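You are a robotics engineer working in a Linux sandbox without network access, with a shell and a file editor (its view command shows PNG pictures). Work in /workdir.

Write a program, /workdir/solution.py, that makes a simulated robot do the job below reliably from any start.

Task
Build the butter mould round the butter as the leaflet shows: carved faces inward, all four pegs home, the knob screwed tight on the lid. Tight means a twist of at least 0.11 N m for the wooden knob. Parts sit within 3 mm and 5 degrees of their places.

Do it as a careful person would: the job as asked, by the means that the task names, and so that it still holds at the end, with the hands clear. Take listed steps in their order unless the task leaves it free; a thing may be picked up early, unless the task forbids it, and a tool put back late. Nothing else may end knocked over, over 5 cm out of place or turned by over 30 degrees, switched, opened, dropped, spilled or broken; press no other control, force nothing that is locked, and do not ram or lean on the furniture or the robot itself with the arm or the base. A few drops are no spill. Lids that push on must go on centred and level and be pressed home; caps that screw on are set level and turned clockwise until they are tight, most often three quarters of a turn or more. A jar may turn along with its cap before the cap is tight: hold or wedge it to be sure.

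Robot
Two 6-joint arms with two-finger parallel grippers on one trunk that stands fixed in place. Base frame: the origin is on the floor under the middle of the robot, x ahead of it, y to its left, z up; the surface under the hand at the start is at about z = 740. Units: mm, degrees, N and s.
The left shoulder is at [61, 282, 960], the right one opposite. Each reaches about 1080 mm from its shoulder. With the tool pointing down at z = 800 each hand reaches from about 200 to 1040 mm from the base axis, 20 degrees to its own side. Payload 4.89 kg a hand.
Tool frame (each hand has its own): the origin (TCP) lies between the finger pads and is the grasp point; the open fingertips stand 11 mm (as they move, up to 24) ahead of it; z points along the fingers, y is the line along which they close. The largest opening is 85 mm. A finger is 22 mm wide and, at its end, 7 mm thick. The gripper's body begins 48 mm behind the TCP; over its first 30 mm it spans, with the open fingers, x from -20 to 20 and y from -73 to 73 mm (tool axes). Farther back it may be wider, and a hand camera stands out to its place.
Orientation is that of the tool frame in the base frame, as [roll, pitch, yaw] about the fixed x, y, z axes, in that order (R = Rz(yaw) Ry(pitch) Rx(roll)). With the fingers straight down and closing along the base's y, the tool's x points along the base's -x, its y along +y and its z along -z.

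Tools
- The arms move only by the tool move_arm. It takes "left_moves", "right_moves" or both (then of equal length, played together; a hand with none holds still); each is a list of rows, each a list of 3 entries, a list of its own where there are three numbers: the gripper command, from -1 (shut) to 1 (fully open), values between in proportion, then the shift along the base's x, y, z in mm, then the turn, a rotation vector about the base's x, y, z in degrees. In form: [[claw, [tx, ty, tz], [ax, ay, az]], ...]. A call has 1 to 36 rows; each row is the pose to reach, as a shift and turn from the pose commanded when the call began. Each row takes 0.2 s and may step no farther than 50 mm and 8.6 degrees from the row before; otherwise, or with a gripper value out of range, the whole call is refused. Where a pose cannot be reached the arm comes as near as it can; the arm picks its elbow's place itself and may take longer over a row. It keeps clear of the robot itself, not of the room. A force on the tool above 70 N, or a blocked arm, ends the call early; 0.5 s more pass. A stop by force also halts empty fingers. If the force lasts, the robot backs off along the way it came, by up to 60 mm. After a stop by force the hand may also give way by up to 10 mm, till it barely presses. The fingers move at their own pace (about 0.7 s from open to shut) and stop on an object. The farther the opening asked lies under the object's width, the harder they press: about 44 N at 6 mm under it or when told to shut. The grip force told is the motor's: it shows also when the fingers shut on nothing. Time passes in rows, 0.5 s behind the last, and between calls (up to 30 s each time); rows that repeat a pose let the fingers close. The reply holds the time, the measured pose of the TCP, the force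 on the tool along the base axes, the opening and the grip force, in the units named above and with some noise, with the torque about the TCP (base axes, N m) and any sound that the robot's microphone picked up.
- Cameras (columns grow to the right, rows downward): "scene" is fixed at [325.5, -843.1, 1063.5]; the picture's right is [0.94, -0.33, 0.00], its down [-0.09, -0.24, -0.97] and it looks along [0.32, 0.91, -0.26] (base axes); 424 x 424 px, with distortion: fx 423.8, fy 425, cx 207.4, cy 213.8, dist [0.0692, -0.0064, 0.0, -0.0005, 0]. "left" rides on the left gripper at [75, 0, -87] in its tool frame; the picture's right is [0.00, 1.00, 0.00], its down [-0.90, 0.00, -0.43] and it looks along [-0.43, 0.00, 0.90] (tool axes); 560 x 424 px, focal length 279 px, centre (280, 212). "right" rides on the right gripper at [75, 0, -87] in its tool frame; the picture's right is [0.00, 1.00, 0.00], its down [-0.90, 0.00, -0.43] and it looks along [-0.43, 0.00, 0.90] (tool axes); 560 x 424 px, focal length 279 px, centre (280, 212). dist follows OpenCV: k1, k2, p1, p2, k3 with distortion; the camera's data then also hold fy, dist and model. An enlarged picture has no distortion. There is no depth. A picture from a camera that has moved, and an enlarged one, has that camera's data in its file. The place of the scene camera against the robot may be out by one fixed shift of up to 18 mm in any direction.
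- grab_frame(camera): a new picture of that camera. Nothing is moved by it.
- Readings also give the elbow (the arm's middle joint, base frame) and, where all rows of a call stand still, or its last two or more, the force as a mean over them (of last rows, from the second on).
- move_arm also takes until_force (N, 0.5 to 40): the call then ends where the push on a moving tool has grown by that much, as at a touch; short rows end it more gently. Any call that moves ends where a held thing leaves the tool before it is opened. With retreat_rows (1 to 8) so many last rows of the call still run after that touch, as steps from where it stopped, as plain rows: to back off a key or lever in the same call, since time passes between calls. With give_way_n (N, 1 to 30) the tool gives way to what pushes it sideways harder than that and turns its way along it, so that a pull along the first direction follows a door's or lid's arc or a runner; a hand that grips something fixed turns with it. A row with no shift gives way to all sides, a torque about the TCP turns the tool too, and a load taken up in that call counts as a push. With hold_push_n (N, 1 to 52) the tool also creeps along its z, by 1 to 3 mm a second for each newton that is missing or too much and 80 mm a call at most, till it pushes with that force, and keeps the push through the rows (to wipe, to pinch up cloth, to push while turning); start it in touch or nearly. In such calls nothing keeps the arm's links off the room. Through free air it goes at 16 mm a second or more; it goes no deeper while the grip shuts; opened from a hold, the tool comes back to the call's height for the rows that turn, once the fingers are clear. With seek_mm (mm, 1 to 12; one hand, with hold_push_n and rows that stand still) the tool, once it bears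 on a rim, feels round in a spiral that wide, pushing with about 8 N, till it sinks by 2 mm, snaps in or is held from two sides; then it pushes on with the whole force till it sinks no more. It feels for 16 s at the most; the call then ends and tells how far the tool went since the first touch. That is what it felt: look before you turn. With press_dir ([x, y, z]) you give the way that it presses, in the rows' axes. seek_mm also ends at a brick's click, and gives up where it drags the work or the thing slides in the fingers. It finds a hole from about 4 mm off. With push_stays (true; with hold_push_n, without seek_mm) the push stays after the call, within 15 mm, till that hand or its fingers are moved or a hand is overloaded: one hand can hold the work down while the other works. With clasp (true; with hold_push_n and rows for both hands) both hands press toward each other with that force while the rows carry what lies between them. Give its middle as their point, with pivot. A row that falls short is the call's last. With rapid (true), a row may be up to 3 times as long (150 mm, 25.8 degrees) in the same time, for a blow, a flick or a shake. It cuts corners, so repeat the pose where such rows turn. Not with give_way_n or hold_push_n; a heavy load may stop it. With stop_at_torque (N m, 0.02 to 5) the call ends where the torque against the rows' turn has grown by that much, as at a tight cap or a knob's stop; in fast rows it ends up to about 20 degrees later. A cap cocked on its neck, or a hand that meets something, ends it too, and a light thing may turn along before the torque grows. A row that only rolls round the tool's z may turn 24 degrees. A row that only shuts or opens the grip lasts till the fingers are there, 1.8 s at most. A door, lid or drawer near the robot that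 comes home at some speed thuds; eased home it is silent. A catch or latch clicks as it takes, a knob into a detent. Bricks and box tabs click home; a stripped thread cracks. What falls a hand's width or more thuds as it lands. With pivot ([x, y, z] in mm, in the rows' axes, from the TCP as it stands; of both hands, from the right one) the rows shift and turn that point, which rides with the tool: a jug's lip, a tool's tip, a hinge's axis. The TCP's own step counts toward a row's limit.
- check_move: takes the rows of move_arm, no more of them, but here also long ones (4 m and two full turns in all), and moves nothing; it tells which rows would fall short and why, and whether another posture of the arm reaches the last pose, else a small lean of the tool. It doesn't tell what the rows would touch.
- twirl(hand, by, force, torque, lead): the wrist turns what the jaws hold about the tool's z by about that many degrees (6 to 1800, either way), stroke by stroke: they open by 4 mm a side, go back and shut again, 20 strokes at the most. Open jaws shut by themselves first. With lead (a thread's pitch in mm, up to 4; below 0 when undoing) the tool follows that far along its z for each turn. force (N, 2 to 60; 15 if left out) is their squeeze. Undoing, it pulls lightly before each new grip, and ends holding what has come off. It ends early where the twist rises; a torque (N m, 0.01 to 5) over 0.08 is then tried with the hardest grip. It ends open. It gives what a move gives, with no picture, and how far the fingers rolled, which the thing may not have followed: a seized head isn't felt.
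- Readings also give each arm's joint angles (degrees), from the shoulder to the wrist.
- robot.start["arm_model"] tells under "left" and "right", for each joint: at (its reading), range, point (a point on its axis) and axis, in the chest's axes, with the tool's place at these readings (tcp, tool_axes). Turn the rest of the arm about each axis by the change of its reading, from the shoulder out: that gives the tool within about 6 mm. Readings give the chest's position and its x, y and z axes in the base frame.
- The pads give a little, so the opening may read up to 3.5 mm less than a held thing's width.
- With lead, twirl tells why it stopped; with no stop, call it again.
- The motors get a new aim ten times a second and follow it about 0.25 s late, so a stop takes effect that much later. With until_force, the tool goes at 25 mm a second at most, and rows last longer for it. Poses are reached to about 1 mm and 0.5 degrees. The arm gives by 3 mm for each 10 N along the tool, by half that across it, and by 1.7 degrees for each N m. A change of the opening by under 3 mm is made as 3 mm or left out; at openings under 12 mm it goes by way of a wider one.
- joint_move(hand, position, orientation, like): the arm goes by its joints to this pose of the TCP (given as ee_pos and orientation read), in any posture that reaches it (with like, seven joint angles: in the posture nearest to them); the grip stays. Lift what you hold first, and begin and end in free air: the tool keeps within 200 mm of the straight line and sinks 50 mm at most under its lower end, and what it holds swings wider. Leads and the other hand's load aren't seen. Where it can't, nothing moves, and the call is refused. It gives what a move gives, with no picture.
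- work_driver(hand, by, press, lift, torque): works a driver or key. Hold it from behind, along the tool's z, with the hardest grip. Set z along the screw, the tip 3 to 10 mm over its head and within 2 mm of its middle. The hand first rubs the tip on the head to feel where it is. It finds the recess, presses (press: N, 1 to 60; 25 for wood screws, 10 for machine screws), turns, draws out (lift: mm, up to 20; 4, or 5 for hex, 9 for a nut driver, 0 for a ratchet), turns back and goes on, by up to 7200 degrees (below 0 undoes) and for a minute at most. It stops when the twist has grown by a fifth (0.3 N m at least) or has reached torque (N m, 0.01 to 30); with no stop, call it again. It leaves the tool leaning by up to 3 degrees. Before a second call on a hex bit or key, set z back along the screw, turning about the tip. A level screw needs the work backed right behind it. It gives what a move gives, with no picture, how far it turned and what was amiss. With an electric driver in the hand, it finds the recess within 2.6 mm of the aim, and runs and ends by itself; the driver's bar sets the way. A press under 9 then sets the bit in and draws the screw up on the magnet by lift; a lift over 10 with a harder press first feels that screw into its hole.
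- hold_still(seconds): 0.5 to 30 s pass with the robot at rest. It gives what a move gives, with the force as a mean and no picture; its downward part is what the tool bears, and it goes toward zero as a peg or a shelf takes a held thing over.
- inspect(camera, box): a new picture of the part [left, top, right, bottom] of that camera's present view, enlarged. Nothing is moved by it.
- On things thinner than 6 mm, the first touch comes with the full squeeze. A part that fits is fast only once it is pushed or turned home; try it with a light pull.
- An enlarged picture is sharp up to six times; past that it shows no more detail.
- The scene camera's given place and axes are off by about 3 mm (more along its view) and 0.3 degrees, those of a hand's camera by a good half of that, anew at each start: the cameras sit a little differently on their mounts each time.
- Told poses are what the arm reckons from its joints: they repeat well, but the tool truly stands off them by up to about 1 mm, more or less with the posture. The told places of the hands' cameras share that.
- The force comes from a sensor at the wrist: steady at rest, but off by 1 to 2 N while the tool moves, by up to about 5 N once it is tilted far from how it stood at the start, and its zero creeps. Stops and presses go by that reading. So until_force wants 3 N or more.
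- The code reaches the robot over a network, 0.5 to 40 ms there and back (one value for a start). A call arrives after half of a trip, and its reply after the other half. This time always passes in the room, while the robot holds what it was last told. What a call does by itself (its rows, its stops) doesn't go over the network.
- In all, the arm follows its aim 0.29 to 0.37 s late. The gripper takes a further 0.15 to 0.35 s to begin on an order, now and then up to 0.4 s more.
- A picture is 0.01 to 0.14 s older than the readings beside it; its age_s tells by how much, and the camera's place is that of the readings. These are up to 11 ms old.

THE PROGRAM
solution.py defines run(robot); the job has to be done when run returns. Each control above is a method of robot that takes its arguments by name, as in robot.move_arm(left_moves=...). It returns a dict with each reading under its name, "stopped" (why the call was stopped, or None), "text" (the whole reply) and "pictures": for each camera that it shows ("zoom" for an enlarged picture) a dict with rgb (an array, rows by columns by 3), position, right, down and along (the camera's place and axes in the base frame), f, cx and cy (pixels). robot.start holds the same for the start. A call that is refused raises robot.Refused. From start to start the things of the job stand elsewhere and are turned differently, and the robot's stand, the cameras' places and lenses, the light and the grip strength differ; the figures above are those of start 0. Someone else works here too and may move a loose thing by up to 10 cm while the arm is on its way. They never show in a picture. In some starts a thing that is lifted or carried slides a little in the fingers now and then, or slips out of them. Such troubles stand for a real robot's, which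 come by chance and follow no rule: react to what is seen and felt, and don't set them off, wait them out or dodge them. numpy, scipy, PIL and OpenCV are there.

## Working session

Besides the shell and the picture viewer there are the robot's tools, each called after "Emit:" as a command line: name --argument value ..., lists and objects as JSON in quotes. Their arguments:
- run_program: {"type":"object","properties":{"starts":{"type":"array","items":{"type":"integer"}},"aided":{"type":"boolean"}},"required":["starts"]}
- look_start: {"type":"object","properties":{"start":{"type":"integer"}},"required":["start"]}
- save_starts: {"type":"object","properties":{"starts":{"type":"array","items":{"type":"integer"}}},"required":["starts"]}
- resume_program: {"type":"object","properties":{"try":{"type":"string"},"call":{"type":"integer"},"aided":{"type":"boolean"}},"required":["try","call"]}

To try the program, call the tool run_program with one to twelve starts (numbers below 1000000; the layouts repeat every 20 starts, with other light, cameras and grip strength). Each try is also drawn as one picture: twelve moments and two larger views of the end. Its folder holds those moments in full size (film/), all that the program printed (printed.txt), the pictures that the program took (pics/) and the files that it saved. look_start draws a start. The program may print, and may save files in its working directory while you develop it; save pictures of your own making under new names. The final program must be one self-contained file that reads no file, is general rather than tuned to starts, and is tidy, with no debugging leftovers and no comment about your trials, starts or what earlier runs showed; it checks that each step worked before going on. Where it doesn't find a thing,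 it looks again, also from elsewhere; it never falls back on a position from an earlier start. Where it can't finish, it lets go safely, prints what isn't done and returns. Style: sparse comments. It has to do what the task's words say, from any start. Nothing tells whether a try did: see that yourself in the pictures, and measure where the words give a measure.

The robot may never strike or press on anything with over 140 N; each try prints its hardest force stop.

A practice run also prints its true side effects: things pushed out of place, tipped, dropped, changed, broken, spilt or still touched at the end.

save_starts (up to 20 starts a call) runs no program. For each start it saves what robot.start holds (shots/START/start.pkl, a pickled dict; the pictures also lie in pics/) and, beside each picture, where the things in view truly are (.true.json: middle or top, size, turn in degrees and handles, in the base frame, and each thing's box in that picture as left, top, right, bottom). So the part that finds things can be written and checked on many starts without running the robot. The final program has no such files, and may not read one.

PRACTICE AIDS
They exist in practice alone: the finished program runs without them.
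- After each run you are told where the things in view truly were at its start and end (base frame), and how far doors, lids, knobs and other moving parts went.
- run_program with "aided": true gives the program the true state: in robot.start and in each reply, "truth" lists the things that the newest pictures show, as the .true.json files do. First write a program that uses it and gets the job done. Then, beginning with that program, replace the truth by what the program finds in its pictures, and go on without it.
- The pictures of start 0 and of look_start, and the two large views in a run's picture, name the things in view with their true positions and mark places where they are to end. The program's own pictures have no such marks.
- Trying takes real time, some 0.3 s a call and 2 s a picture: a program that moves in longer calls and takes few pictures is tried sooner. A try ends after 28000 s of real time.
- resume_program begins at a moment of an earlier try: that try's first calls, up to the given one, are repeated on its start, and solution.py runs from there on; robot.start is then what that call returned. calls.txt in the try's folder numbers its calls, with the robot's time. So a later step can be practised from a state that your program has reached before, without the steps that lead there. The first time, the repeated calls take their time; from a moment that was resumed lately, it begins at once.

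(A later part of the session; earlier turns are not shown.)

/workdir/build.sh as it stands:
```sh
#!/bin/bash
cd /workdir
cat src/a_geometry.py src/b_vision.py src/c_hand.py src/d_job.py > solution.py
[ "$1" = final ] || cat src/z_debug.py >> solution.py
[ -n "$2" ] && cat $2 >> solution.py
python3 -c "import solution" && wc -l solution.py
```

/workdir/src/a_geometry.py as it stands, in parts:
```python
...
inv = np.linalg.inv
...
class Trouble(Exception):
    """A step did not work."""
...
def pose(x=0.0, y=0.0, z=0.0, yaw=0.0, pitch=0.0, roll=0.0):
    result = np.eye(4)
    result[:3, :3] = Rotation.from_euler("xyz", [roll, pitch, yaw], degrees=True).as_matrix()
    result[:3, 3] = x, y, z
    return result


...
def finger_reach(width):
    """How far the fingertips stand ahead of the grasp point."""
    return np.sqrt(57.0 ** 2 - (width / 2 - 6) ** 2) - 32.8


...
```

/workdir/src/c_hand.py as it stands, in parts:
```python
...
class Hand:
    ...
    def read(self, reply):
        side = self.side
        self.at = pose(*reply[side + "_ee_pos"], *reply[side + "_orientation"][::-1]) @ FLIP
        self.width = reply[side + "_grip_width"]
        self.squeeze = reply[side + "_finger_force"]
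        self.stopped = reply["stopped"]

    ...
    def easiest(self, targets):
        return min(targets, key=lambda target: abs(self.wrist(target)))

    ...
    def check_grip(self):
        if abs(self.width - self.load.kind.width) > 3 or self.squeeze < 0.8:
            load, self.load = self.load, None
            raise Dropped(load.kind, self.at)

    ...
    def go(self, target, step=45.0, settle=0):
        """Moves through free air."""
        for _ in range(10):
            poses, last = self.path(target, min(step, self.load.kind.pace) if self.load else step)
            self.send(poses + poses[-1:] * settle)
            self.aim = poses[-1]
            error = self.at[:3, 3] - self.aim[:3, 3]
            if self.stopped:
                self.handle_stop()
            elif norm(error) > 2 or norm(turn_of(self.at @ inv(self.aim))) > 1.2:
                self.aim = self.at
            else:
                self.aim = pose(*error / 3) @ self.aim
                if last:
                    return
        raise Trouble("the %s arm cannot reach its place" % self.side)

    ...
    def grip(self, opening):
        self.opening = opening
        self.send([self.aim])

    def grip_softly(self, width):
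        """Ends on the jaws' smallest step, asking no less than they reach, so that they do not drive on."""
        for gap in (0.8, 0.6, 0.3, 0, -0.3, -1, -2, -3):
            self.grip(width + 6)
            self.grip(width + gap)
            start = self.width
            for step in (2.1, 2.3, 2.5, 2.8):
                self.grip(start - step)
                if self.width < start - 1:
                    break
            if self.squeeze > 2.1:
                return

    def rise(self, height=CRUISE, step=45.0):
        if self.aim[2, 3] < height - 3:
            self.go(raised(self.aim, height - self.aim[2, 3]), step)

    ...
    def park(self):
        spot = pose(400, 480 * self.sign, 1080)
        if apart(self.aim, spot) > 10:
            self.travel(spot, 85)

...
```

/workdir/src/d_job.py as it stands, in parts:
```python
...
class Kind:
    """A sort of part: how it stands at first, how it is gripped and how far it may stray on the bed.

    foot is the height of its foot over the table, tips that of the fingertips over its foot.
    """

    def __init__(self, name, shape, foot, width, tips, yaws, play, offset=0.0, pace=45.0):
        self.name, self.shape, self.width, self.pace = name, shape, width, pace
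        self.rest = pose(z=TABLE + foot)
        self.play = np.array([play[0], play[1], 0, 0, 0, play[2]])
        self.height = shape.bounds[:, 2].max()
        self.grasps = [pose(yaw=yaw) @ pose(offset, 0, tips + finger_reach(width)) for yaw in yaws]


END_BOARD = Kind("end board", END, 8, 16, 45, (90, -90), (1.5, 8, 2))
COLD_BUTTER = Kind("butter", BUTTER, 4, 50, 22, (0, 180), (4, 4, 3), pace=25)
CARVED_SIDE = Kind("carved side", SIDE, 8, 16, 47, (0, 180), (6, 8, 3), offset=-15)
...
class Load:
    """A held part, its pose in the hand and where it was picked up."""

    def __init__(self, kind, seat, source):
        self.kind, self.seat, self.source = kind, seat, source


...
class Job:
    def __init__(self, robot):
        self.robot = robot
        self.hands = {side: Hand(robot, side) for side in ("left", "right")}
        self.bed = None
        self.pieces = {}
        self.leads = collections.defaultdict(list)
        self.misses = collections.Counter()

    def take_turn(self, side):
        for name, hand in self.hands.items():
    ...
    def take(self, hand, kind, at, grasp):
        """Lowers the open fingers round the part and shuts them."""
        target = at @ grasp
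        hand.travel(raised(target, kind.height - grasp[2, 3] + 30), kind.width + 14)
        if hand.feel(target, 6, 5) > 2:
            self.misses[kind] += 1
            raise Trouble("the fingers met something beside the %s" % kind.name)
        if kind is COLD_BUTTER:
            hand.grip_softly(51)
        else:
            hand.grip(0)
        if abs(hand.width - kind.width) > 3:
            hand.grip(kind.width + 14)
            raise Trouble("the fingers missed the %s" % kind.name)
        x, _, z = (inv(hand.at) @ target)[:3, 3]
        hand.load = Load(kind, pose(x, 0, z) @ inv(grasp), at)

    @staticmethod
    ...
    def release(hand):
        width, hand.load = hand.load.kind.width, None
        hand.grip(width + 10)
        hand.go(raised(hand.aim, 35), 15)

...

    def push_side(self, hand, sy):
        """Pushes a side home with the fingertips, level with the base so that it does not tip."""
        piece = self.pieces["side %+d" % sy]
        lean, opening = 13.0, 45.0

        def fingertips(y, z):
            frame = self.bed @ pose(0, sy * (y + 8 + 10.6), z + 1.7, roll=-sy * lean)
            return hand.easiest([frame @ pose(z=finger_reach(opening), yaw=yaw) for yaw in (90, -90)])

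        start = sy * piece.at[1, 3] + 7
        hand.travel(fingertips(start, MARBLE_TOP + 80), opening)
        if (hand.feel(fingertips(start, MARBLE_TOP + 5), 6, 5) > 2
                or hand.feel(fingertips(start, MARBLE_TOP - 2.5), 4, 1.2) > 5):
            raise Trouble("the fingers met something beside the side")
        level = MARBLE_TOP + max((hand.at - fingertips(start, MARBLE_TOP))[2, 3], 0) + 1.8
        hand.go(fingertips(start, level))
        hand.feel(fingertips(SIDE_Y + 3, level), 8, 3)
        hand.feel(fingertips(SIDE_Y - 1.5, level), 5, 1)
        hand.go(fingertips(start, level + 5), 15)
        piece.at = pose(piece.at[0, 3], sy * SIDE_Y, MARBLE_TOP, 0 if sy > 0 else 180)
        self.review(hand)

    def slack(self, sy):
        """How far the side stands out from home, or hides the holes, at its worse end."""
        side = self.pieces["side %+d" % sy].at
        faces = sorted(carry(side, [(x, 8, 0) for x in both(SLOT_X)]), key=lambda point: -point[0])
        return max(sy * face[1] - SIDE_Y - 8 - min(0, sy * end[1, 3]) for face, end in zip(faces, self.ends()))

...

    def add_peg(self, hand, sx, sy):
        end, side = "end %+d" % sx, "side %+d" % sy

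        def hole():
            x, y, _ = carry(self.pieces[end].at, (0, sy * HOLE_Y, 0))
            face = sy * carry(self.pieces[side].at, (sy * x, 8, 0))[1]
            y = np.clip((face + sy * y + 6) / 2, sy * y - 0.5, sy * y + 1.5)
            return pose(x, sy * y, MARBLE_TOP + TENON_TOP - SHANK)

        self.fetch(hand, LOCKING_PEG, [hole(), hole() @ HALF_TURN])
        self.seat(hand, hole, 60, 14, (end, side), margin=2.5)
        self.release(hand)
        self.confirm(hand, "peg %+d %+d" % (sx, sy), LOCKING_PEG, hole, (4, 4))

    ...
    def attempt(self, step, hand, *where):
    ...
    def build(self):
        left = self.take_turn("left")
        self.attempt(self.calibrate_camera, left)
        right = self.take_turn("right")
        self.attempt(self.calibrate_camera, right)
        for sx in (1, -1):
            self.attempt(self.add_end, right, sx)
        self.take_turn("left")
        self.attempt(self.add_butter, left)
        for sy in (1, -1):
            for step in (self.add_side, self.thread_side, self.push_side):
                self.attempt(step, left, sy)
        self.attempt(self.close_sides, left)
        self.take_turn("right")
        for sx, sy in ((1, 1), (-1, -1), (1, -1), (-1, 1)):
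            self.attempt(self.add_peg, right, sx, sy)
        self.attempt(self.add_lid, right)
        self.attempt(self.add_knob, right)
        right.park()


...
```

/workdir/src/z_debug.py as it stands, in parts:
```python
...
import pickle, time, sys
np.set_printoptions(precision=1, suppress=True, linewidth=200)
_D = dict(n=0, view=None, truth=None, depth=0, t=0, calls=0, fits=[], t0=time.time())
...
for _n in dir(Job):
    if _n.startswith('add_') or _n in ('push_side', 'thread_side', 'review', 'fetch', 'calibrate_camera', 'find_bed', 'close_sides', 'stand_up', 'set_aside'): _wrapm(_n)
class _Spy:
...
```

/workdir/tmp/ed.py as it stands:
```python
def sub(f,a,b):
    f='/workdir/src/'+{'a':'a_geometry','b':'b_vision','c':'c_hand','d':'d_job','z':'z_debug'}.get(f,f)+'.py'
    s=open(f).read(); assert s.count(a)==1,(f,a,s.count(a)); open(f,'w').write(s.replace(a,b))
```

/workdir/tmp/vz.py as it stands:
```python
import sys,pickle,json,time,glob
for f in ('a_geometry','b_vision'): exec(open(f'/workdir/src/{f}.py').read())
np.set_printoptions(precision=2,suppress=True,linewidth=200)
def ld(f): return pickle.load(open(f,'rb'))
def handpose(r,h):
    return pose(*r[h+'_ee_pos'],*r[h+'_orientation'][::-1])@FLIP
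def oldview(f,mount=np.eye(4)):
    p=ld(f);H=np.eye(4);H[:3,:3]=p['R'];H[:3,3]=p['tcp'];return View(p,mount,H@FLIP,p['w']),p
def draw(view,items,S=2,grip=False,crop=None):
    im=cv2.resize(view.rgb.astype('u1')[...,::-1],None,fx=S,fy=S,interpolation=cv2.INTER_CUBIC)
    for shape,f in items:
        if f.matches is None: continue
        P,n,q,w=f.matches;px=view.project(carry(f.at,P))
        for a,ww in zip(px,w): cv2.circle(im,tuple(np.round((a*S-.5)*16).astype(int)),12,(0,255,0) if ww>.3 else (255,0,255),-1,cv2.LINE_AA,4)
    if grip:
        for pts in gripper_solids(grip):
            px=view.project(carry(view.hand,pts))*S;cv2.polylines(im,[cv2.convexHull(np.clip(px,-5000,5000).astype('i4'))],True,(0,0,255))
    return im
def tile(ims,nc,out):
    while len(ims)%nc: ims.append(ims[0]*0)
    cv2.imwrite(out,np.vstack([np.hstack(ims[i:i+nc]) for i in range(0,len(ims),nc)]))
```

Emit:
run_program --starts '[0,8,10,11]' --aided true

```text
start 0: the program ran to its end; ended at 122 s after 60 calls; force stops 0; side effects: none; picture: runs/029_start0/film.png
truly, at the start (base frame, mm): marble bed middle [653.0, 62.0, 756.0], turned 68.0 degrees; end board middle [535.0, -211.0, 785.0], turned -21.0 degrees; carved side middle [724.0, 331.0, 785.0], turned -99.0 degrees; end board middle [587.0, -232.0, 785.0], turned -21.0 degrees; carved side middle [780.0, 322.0, 785.0], turned -99.0 degrees; locking peg middle [713.0, -171.0, 785.0], turned -91.0 degrees; locking peg middle [712.0, -219.0, 785.0], turned -91.0 degrees; locking peg middle [711.0, -267.0, 785.0], turned -91.0 degrees; locking peg middle [710.0, -315.0, 785.0], turned -91.0 degrees; cold butter middle [537.0, 343.0, 771.0], turned -115.0 degrees; mould lid middle [452.0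, -344.0, 757.0], turned -17.0 degrees; wooden knob middle [843.0, -272.0, 759.0], turned -132.0 degrees; peg block middle [712.0, -243.0, 760.0], turned -91.0 degrees; short draining stand middle [561.0, -221.0, 750.0], turned -111.0 degrees; blue dish middle [537.0, 343.0, 746.0], turned -115.0 degrees; long draining stand middle [752.0, 326.0, 750.0], turned -99.0 degrees
truly, at the end (base frame, mm): marble bed middle [653.0, 62.0, 756.0], turned 68.0 degrees; end board middle [535.0, -211.0, 785.0], turned -21.0 degrees; carved side middle [724.0, 331.0, 785.0], turned -99.0 degrees; end board middle [587.0, -232.0, 785.0], turned -21.0 degrees; carved side middle [780.0, 322.0, 785.0], turned -99.0 degrees; locking peg middle [713.0, -171.0, 785.0], turned -91.0 degrees; locking peg middle [712.0, -219.0, 785.0], turned -91.0 degrees; locking peg middle [711.0, -267.0, 785.0], turned -91.0 degrees; locking peg middle [710.0, -315.0, 785.0], turned -91.0 degrees; cold butter middle [538.0, 343.0, 771.0], turned -115.0 degrees; mould lid middle [452.0, -344.0, 757.0], turned -17.0 degrees; wooden knob middle [843.0, -272.0, 759.0], turned -132.0 degrees; blue dish middle [537.0, 343.0, 746.0], turned -115.0 degrees; long draining stand middle [752.0, 326.0, 750.0], turned -99.0 degrees; peg block middle [712.0, -243.0, 760.0], turned -91.0 degrees; short draining stand middle [561.0, -221.0, 750.0], turned -111.0 degrees
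  view 1 t=0 call 0 left at [ 558.8  290.8 1078.    -0.1    0. ] w 85.2 ff 0.0 f 279
  view 2 t=0 call 0 right at [ 617.6 -328.5 1043.1    0.     0. ] w 85.2 ff 0.0 f 279
47.2/11.6 47.2/11.5 47.2/11.2 47.2/11.9
47.2/11.5 47.2/12.3 47.2/11.6 47.2/11.7 47.2/11.9 47.2/11.6 47.2/11.3 47.2/11.9 47.2/12.1 47.2/12.6 47.2/11.9 47.2/11.7 47.2/12.1 47.2/11.7 47.2/11.6 47.2/12.2 47.2/12.2 47.2/11.8 47.2/11.4 47.2/11.8 47.2/11.8 47.2/11.5 47.2/11.4 47.2/11.8 47.2/11.7
50.4/0.9

start 8: the program ran to its end; ended at 104 s after 60 calls; force stops 0; side effects: none; picture: runs/029_start8/film.png
truly, at the start (base frame, mm): marble bed middle [481.0, 9.0, 756.0], turned -37.0 degrees; end board middle [535.0, -260.0, 785.0], turned -2.0 degrees; carved side middle [644.0, 306.0, 785.0], turned -100.0 degrees; end board middle [591.0, -262.0, 785.0], turned -2.0 degrees; carved side middle [699.0, 296.0, 785.0], turned -100.0 degrees; locking peg middle [681.0, -212.0, 785.0], turned -90.0 degrees; locking peg middle [681.0, -260.0, 785.0], turned -90.0 degrees; locking peg middle [681.0, -308.0, 785.0], turned -90.0 degrees; locking peg middle [681.0, -356.0, 785.0], turned -90.0 degrees; cold butter middle [512.0, 298.0, 771.0], turned -95.0 degrees; mould lid middle [394.0, -277.0, 757.0], turned -24.0 degrees; wooden knob middle [798.0, -265.0, 759.0], turned -79.0 degrees; short draining stand middle [563.0, -261.0, 750.0], turned -92.0 degrees; peg block middle [681.0, -284.0, 760.0], turned -90.0 degrees; long draining stand middle [672.0, 301.0, 750.0], turned -100.0 degrees; blue dish middle [512.0, 298.0, 746.0], turned -95.0 degrees
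truly, at the end (base frame, mm): marble bed middle [481.0, 9.0, 756.0], turned -37.0 degrees; end board middle [535.0, -260.0, 785.0], turned -2.0 degrees; carved side middle [644.0, 306.0, 785.0], turned -100.0 degrees; end board middle [591.0, -262.0, 785.0], turned -2.0 degrees; carved side middle [699.0, 296.0, 785.0], turned -100.0 degrees; locking peg middle [681.0, -212.0, 785.0], turned -90.0 degrees; locking peg middle [681.0, -260.0, 785.0], turned -90.0 degrees; locking peg middle [681.0, -308.0, 785.0], turned -90.0 degrees; locking peg middle [681.0, -356.0, 785.0], turned -90.0 degrees; cold butter middle [512.0, 298.0, 771.0], turned -95.0 degrees; mould lid middle [394.0, -277.0, 757.0], turned -24.0 degrees; wooden knob middle [798.0, -265.0, 759.0], turned -79.0 degrees; blue dish middle [512.0, 298.0, 746.0], turned -95.0 degrees; long draining stand middle [672.0, 301.0, 750.0], turned -100.0 degrees; short draining stand middle [563.0, -261.0, 750.0], turned -92.0 degrees; peg block middle [681.0, -284.0, 760.0], turned -90.0 degrees
  view 1 t=0 call 0 left at [652.2 197.1 995.1  -0.    0. ] w 85.3 ff 0.2 f 279
  view 2 t=0 call 0 right at [ 583.  -260.8  999.4   -0.1    0. ] w 85.3 ff 0.1 f 279
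47.5/8.8 47.5/8.7 47.5/8.6 47.5/8.8
48.1/8.4 47.5/9.4 48.1/8.5 47.5/10.2 48.1/8.5 47.5/10.1 48.1/8.7 48.1/8.1 47.5/9.5 48.1/9.3 48.1/8.1 47.5/10.0 48.1/8.9 48.1/8.5 47.5/9.6 48.1/8.8 48.1/7.8 47.5/9.8 48.1/8.7 48.1/8.2 47.5/10.0 48.1/8.6 48.1/7.6 47.5/10.2 48.1/8.5
50.8/0.2

start 10: the program ran to its end; ended at 109 s after 60 calls; force stops 0; side effects: none; picture: runs/029_start10/film.png
truly, at the start (base frame, mm): marble bed middle [544.0, -91.0, 756.0], turned -168.0 degrees; end board middle [487.0, -337.0, 785.0], turned -13.0 degrees; carved side middle [654.0, 197.0, 785.0], turned -77.0 degrees; end board middle [542.0, -350.0, 785.0], turned -13.0 degrees; carved side middle [708.0, 209.0, 785.0], turned -77.0 degrees; locking peg middle [668.0, -248.0, 785.0], turned -96.0 degrees; locking peg middle [663.0, -296.0, 785.0], turned -96.0 degrees; locking peg middle [659.0, -344.0, 785.0], turned -96.0 degrees; locking peg middle [654.0, -392.0, 785.0], turned -96.0 degrees; cold butter middle [448.0, 159.0, 771.0], turned -56.0 degrees; mould lid middle [623.0, -533.0, 757.0], turned 136.0 degrees; wooden knob middle [782.0, -300.0, 759.0], turned 59.0 degrees; short draining stand middle [514.0, -344.0, 750.0], turned -103.0 degrees; peg block middle [661.0, -320.0, 760.0], turned -96.0 degrees; blue dish middle [448.0, 159.0, 746.0], turned -56.0 degrees; long draining stand middle [681.0, 203.0, 750.0], turned -77.0 degrees
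truly, at the end (base frame, mm): marble bed middle [544.0, -91.0, 756.0], turned -168.0 degrees; end board middle [487.0, -337.0, 785.0], turned -13.0 degrees; carved side middle [654.0, 197.0, 785.0], turned -77.0 degrees; end board middle [542.0, -350.0, 785.0], turned -13.0 degrees; carved side middle [708.0, 209.0, 785.0], turned -77.0 degrees; locking peg middle [668.0, -248.0, 785.0], turned -96.0 degrees; locking peg middle [663.0, -296.0, 785.0], turned -96.0 degrees; locking peg middle [659.0, -344.0, 785.0], turned -96.0 degrees; locking peg middle [654.0, -392.0, 785.0], turned -96.0 degrees; cold butter middle [448.0, 159.0, 771.0], turned -56.0 degrees; mould lid middle [623.0, -533.0, 757.0], turned 136.0 degrees; wooden knob middle [782.0, -300.0, 759.0], turned 59.0 degrees; blue dish middle [448.0, 159.0, 746.0], turned -57.0 degrees; long draining stand middle [681.0, 203.0, 750.0], turned -77.0 degrees; short draining stand middle [514.0, -344.0, 750.0], turned -103.0 degrees; peg block middle [661.0, -320.0, 760.0], turned -96.0 degrees
  view 1 t=0 call 0 left at [ 549.2  110.4 1023.    -0.1    0. ] w 85.3 ff 0.0 f 279
  view 2 t=0 call 0 right at [ 563.6 -409.9  995.3    0.     0. ] w 85.3 ff 0.1 f 279
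47.5/10.8 47.2/10.5 47.2/11.2 47.2/11.3
47.5/9.6 47.5/11.2 47.2/11.1 47.5/9.8 47.5/11.0 47.5/10.4 47.5/11.0 47.5/9.9 47.5/10.8 47.5/9.2 47.5/11.6 47.5/9.2 47.5/10.7 47.5/9.2 47.5/10.7 47.5/9.6 47.5/11.1 47.2/11.5 47.5/9.8 47.5/10.9 47.5/9.4 47.5/10.8 47.5/9.8 47.5/11.1 47.5/9.8
50.8/0.1

start 11: the program ran to its end; ended at 108 s after 60 calls; force stops 0; side effects: none; picture: runs/029_start11/film.png
truly, at the start (base frame, mm): marble bed middle [656.0, -71.0, 756.0], turned 90.0 degrees; end board middle [553.0, -298.0, 785.0], turned 31.0 degrees; carved side middle [693.0, 249.0, 785.0], turned -57.0 degrees; end board middle [601.0, -269.0, 785.0], turned 31.0 degrees; carved side middle [740.0, 279.0, 785.0], turned -57.0 degrees; locking peg middle [714.0, -252.0, 785.0], turned -95.0 degrees; locking peg middle [710.0, -300.0, 785.0], turned -95.0 degrees; locking peg middle [706.0, -348.0, 785.0], turned -95.0 degrees; locking peg middle [702.0, -396.0, 785.0], turned -95.0 degrees; cold butter middle [522.0, 226.0, 771.0], turned -128.0 degrees; mould lid middle [529.0, -464.0, 757.0], turned 77.0 degrees; wooden knob middle [824.0, -271.0, 759.0], turned -59.0 degrees; blue dish middle [522.0, 226.0, 746.0], turned -128.0 degrees; peg block middle [708.0, -324.0, 760.0], turned -95.0 degrees; long draining stand middle [717.0, 264.0, 750.0], turned -57.0 degrees; short draining stand middle [577.0, -284.0, 750.0], turned -59.0 degrees
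truly, at the end (base frame, mm): marble bed middle [656.0, -71.0, 756.0], turned 90.0 degrees; end board middle [553.0, -298.0, 785.0], turned 31.0 degrees; carved side middle [693.0, 249.0, 785.0], turned -57.0 degrees; end board middle [601.0, -269.0, 785.0], turned 31.0 degrees; carved side middle [740.0, 279.0, 785.0], turned -57.0 degrees; locking peg middle [714.0, -252.0, 785.0], turned -95.0 degrees; locking peg middle [710.0, -300.0, 785.0], turned -95.0 degrees; locking peg middle [706.0, -348.0, 785.0], turned -95.0 degrees; locking peg middle [702.0, -396.0, 785.0], turned -95.0 degrees; cold butter middle [522.0, 225.0, 771.0], turned -128.0 degrees; mould lid middle [529.0, -464.0, 757.0], turned 77.0 degrees; wooden knob middle [824.0, -271.0, 759.0], turned -59.0 degrees; blue dish middle [522.0, 226.0, 746.0], turned -128.0 degrees; long draining stand middle [717.0, 264.0, 750.0], turned -57.0 degrees; peg block middle [708.0, -324.0, 760.0], turned -95.0 degrees; short draining stand middle [577.0, -284.0, 750.0], turned -59.0 degrees
  view 1 t=0 call 0 left at [ 550.8  105.5 1035.6    0.     0. ] w 85.3 ff 0.0 f 279
  view 2 t=0 call 0 right at [ 630.9 -476.2 1083.8   -0.1    0.1] w 85.3 ff 0.1 f 279
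48.1/8.7 47.5/7.8 47.5/8.5 47.5/8.2
47.5/10.0 48.1/8.0 47.5/9.7 47.5/9.6 48.1/8.2 47.5/9.3 47.5/10.1 48.1/7.8 47.5/9.5 47.5/10.0 48.1/7.7 47.5/8.9 47.5/9.5 47.5/10.3 47.5/10.0 47.5/9.4 48.1/8.4 47.5/9.3 47.5/9.7 47.5/9.4 48.1/8.0 47.5/9.9 47.5/9.8 47.5/9.5 47.5/9.9
50.8/0.0
```

```bash
cd /workdir; cat tmp/ed.py; cat tmp/show.py; for s in 1 6 7; do echo == $s; grep -E "^>|Trying|!!" runs/020_start$s/printed.txt | grep -v -E "review|fetch" | cut -c1-110 | tr '\n' ';' | sed 's/ real [0-9]*//g'; echo; done
```

```text
def sub(f,a,b):
    f='/workdir/src/'+{'a':'a_geometry','b':'b_vision','c':'c_hand','d':'d_job','z':'z_debug'}.get(f,f)+'.py'
    s=open(f).read(); assert s.count(a)==1,(f,a,s.count(a)); open(f,'w').write(s.replace(a,b))
import sys
exec(open('/workdir/tmp/vz.py').read())
def vload(run,n):
    d=ld(glob.glob(f'/workdir/runs/{run}/v{n:03d}.pkl')[0])
    return View(d['pic'],d['mount'],d['hand'],d['width']),d
def overlay(run,n,S=1.5,dots=True):
    v,d=vload(run,n)
    items=[(None,Fit(f['at'],f['score'],f['matches'])) for f in d['fits']] if dots else []
    im=draw(v,items,S)
    cv2.putText(im,f'{run}:{n}',(5,20),0,.6,(0,0,255),2)
    return im
def pad(ims):
    H=max(i.shape[0] for i in ims);W=max(i.shape[1] for i in ims)
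    return [cv2.copyMakeBorder(i,0,H-i.shape[0],0,W-i.shape[1],0) for i in ims]
if __name__=='__main__':
    a=sys.argv[1:]
    run=a[0];S=float(a[1]);nc=int(a[2])
    ims=[overlay(run,abs(int(n)),S,int(n)>0) for n in a[3:]]
    tile(pad(ims),nc,'/workdir/tmp/o.png')
== 1
> calibrate_camera left t=3 call 1;> find_bed left t=3 call 1;> calibrate_camera right t=24 call 13;> add_end right 1 t=39 call 21;> add_end right -1 t=78 call 44;> add_butter left t=115 call 67;    !! call 87 t 142.5 move_arm ['stopped in row 1 (left hand): the held thing left the tool; the commanded po;    !! call 93 t 150.3 move_arm ['stopped in row 1 (left hand): the held thing left the tool; the commanded po;> add_side left 1 t=174 call 107;> thread_side left 1 t=215 call 134;> push_side left 1 t=231 call 147;> add_side left -1 t=255 call 160;> thread_side left -1 t=290 call 184;> push_side left -1 t=307 call 197;> close_sides left t=331 call 210;> add_peg right 1 1 t=336 call 212;> add_peg right -1 -1 t=370 call 234;> add_peg right 1 -1 t=404 call 255;> add_peg right -1 1 t=439 call 276;> add_lid right t=484 call 304;> add_knob right t=517 call 325;    !! call 343 t 598.4 twirl ['fingers rolled: 720.0', 'strokes: 6'] 85.3 53.2;    !! call 345 t 653.6 twirl ['fingers rolled: 720.0', 'strokes: 6'] 85.3 53.2;    !! call 347 t 709.1 twirl ['fingers rolled: 720.0', 'strokes: 6'] 85.3 52.4;    !! call 349 t 723.2 twirl ['fingers rolled: 14.0', 'strokes: 2', 'stopped: the twist at the wrist rose to ;    !! call 351 t 737.2 twirl ['fingers rolled: 7.0', 'strokes: 2', 'stopped: the twist at the wrist rose to t;
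== 6
> calibrate_camera left t=3 call 1;> find_bed left t=3 call 1;> calibrate_camera right t=26 call 13;> add_end right 1 t=40 call 21;> add_end right -1 t=81 call 44;> add_butter left t=120 call 67;    !! call 91 t 153.9 move_arm ['stopped in row 1 (left hand): the held thing left the tool; the commanded po;    !! call 98 t 163.4 move_arm ['stopped in row 1 (left hand): the held thing left the tool; the commanded po;    !! call 102 t 168.8 move_arm ['stopped in row 1 (left hand): the held thing left the tool; the commanded p;> add_side left 1 t=194 call 117;> thread_side left 1 t=238 call 144;> push_side left 1 t=257 call 157;> add_side left -1 t=282 call 170;> thread_side left -1 t=323 call 195;> push_side left -1 t=342 call 208;> close_sides left t=368 call 221;> add_peg right 1 1 t=374 call 223;> add_peg right -1 -1 t=409 call 245;> add_peg right 1 -1 t=443 call 266;> add_peg right -1 1 t=478 call 287;> add_lid right t=518 call 310;> add_knob right t=559 call 333;    !! call 351 t 643.4 twirl ['fingers rolled: 720.0', 'strokes: 6'] 85.3 52.1;    !! call 353 t 700.7 twirl ['fingers rolled: 720.0', 'strokes: 6'] 85.3 52.1;    !! call 355 t 757.4 twirl ['fingers rolled: 720.0', 'strokes: 6'] 85.3 52.5;    !! call 357 t 772.1 twirl ['fingers rolled: 12.0', 'strokes: 2', 'stopped: the twist at the wrist rose to ;    !! call 359 t 787.2 twirl ['fingers rolled: 6.0', 'strokes: 2', 'stopped: the twist at the wrist rose to t;
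== 7
> calibrate_camera left t=2 call 1;> find_bed left t=2 call 1;> calibrate_camera right t=24 call 13;> add_end right 1 t=38 call 21;> add_end right -1 t=74 call 44;> add_butter left t=110 call 67;> add_side left 1 t=161 call 100;> thread_side left 1 t=203 call 127;> push_side left 1 t=222 call 140;> add_side left -1 t=247 call 153;> thread_side left -1 t=288 call 180;> push_side left -1 t=306 call 193;> close_sides left t=332 call 206;> add_peg right 1 1 t=337 call 208;> add_peg right -1 -1 t=372 call 230;> add_peg right 1 -1 t=405 call 251;> add_peg right -1 1 t=442 call 274;> add_lid right t=479 call 297;> add_knob right t=518 call 320;    !! call 338 t 600.0 twirl ['fingers rolled: 720.0', 'strokes: 6'] 85.1 52.1;    !! call 340 t 657.0 twirl ['fingers rolled: 720.0', 'strokes: 6'] 85.1 52.1;    !! call 342 t 714.0 twirl ['fingers rolled: 720.0', 'strokes: 6'] 85.1 52.1;    !! call 344 t 728.6 twirl ['fingers rolled: 13.0', 'strokes: 2', 'stopped: the twist at the wrist rose to ;    !! call 346 t 743.5 twirl ['fingers rolled: 5.0', 'strokes: 2', 'stopped: the twist at the wrist rose to t;
```

```bash
cd /workdir; cat > tmp/e1.py <<'EOF'
exec(open('/workdir/tmp/ed.py').read())
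s = open('/workdir/src/c_hand.py').read()
i, j = s.index('    def grip_softly'), s.index('    def rise(')
open('/workdir/src/c_hand.py', 'w').write(s[:i] + s[j:])
sub('c', "abs(self.width - self.load.kind.width) > 3 or self.squeeze < 0.8", "abs(self.width - self.load.width) > 3 or self.squeeze < 2.5")
sub('d', '''    """A held part, its pose in the hand and where it was picked up."""

    def __init__(self, kind, seat, source):
        self.kind, self.seat, self.source = kind, seat, source
''', '''    """A held part: its pose in the hand, the opening that holds it and where it was picked up."""

    def __init__(self, kind, seat, width, source):
        self.kind, self.seat, self.width, self.source = kind, seat, width, source
''')
sub('d', '''        if kind is COLD_BUTTER:
            hand.grip_softly(51)
        else:
            hand.grip(0)
        if abs(hand.width - kind.width) > 3:
            hand.grip(kind.width + 14)
            raise Trouble("the fingers missed the %s" % kind.name)
        x, _, z = (inv(hand.at) @ target)[:3, 3]
        hand.load = Load(kind, pose(x, 0, z) @ inv(grasp), at)
''', '''        soft = kind is COLD_BUTTER
        hand.grip(self.butter_opening if soft else 0)
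        if hand.squeeze < 4 or not -(9 if soft else 3) < hand.width - kind.width < 3:
            if soft and hand.squeeze < 4:
                self.butter_opening -= 2
            hand.grip(kind.width + 14)
            raise Trouble("the fingers missed the %s" % kind.name)
        x, _, z = (inv(hand.at) @ target)[:3, 3]
        hand.load = Load(kind, pose(x, 0, z) @ inv(grasp), hand.width, at)
''')
sub('d', '''        self.misses = collections.Counter()
''', '''        self.misses = collections.Counter()
        self.butter_opening = 45.2  # about 10 N, which leaves no dent
''')
sub('d', '''    def push_side(self, hand, sy):
''', '''    def push_side(self, hand, sy, lean=13.0, opening=45.0):
''')
sub('d', '''        lean, opening = 13.0, 45.0
''', '')
sub('d', '''            frame = self.bed @ pose(0, sy * (y + 8 + 10.6), z + 1.7, roll=-sy * lean)
            return hand.easiest([frame @ pose(z=finger_reach(opening), yaw=yaw) for yaw in (90, -90)])
''', '''            across, up = 11 * np.cos(np.radians(lean)), 11 * np.sin(np.radians(lean))
            frame = self.bed @ pose(0, sy * (y + 7.9 + across), z + up - 0.8, roll=-sy * lean)
            return hand.easiest([frame @ pose(z=finger_reach(opening), yaw=yaw) for yaw in (90, -90)])
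''')
sub('d', '''    def add_peg(self, hand, sx, sy):
''', '''    def square_up(self, hand):
        """Takes out the twist that tightening the knob leaves in the pegged frame."""
        for _ in range(2):
            sy = max((1, -1), key=self.slack)
            if self.slack(sy) > 1.3:
                self.push_side(hand, sy, lean=20, opening=20)

    def add_peg(self, hand, sx, sy):
''')
sub('d', '''        right.park()
''', '''        self.attempt(self.square_up, right)
        right.park()
''')
sub('z', '''np.set_printoptions(precision=1''', '''import builtins
def print(*a):
    with open('log.txt', 'a') as f: builtins.print(*a, file=f)
    if str(a[0]).startswith(('Trying', 'Not', 'The ')): builtins.print(*a)
np.set_printoptions(precision=1''')
sub('z', "'close_sides', ", "'close_sides', 'square_up', ")
EOF
python3 tmp/e1.py && ./build.sh
```

```text
1207 solution.py
```

```bash
cd /workdir; cat > tmp/e1.py <<'EOF'
exec(open('/workdir/tmp/ed.py').read())
sub('d', '''        soft = kind is COLD_BUTTER
        hand.grip(self.butter_opening if soft else 0)
        if hand.squeeze < 4 or not -(9 if soft else 3) < hand.width - kind.width < 3:
            if soft and hand.squeeze < 4:
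                self.butter_opening -= 2
''', '''        hand.grip(kind.shut)
        if hand.squeeze < 2.5 or abs(hand.width - kind.width) > 3:
''')
sub('d', '''        self.butter_opening = 45.2  # about 10 N, which leaves no dent
''', '')
sub('d', '''    """A held part: its pose in the hand, the opening that holds it and where it was picked up."""

    def __init__(self, kind, seat, width, source):
        self.kind, self.seat, self.width, self.source = kind, seat, width, source
''', '''    """A held part, its pose in the hand and where it was picked up."""

    def __init__(self, kind, seat, source):
        self.kind, self.seat, self.source = kind, seat, source
''')
sub('d', "inv(grasp), hand.width, at)", "inv(grasp), at)")
sub('c', "self.load.width", "self.load.kind.width")
sub('d', '''    foot is the height of its foot over the table, tips that of the fingertips over its foot.
''', '''    foot is the height of its foot over the table, tips that of the fingertips over its foot.
    width is the opening that holds it and shut the opening to ask for.
''')
sub('d', '''play, offset=0.0, pace=45.0):
        self.name, self.shape, self.width, self.pace = name, shape, width, pace
''', '''play, offset=0.0, shut=0.0):
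        self.name, self.shape, self.width, self.shut = name, shape, width, shut
''')
sub('d', "4, 50, 22, (0, 180), (4, 4, 3), pace=25)", "4, 48, 22, (0, 180), (4, 4, 3), shut=45.2)")
sub('c', "min(step, self.load.kind.pace) if self.load else step)", "step)")
sub('d', "kind.width + 14)\n        view", "kind.width + 16)\n        view")
sub('d', "+ 30), kind.width + 14)", "+ 30), kind.width + 16)")
sub('d', "hand.grip(kind.width + 14)", "hand.grip(kind.width + 16)")
sub('d', "hand.grip(width + 10)", "hand.grip(width + 11)")
EOF
python3 tmp/e1.py && ./build.sh; cat > tmp/sum.sh <<'EOF'
#!/bin/bash
# summary of unusual lines in a batch
for d in /workdir/runs/$1_start*; do echo "== $(basename $d) $(tail -n1 $d/log.txt)"; grep -n -E "Trying|Not |!!|^The" $d/log.txt | grep -v "fingers rolled" | cut -c1-170
awk '/^  view/{v=$2} /fit .* d \[/{ if (prev ~ /^  view/ && prev ~ /ff ([3-9]|[1-9][0-9])\./) { s=$0; sub(/.* d \[ */,"",s); split(s,a," +"); if (a[3]+0<-1.5 || a[3]+0>1.5) print "  slide? view", v, $2, $3, a[3] } } {prev=$0}' $d/log.txt; done
EOF
chmod +x tmp/sum.sh
```

```text
1204 solution.py
```

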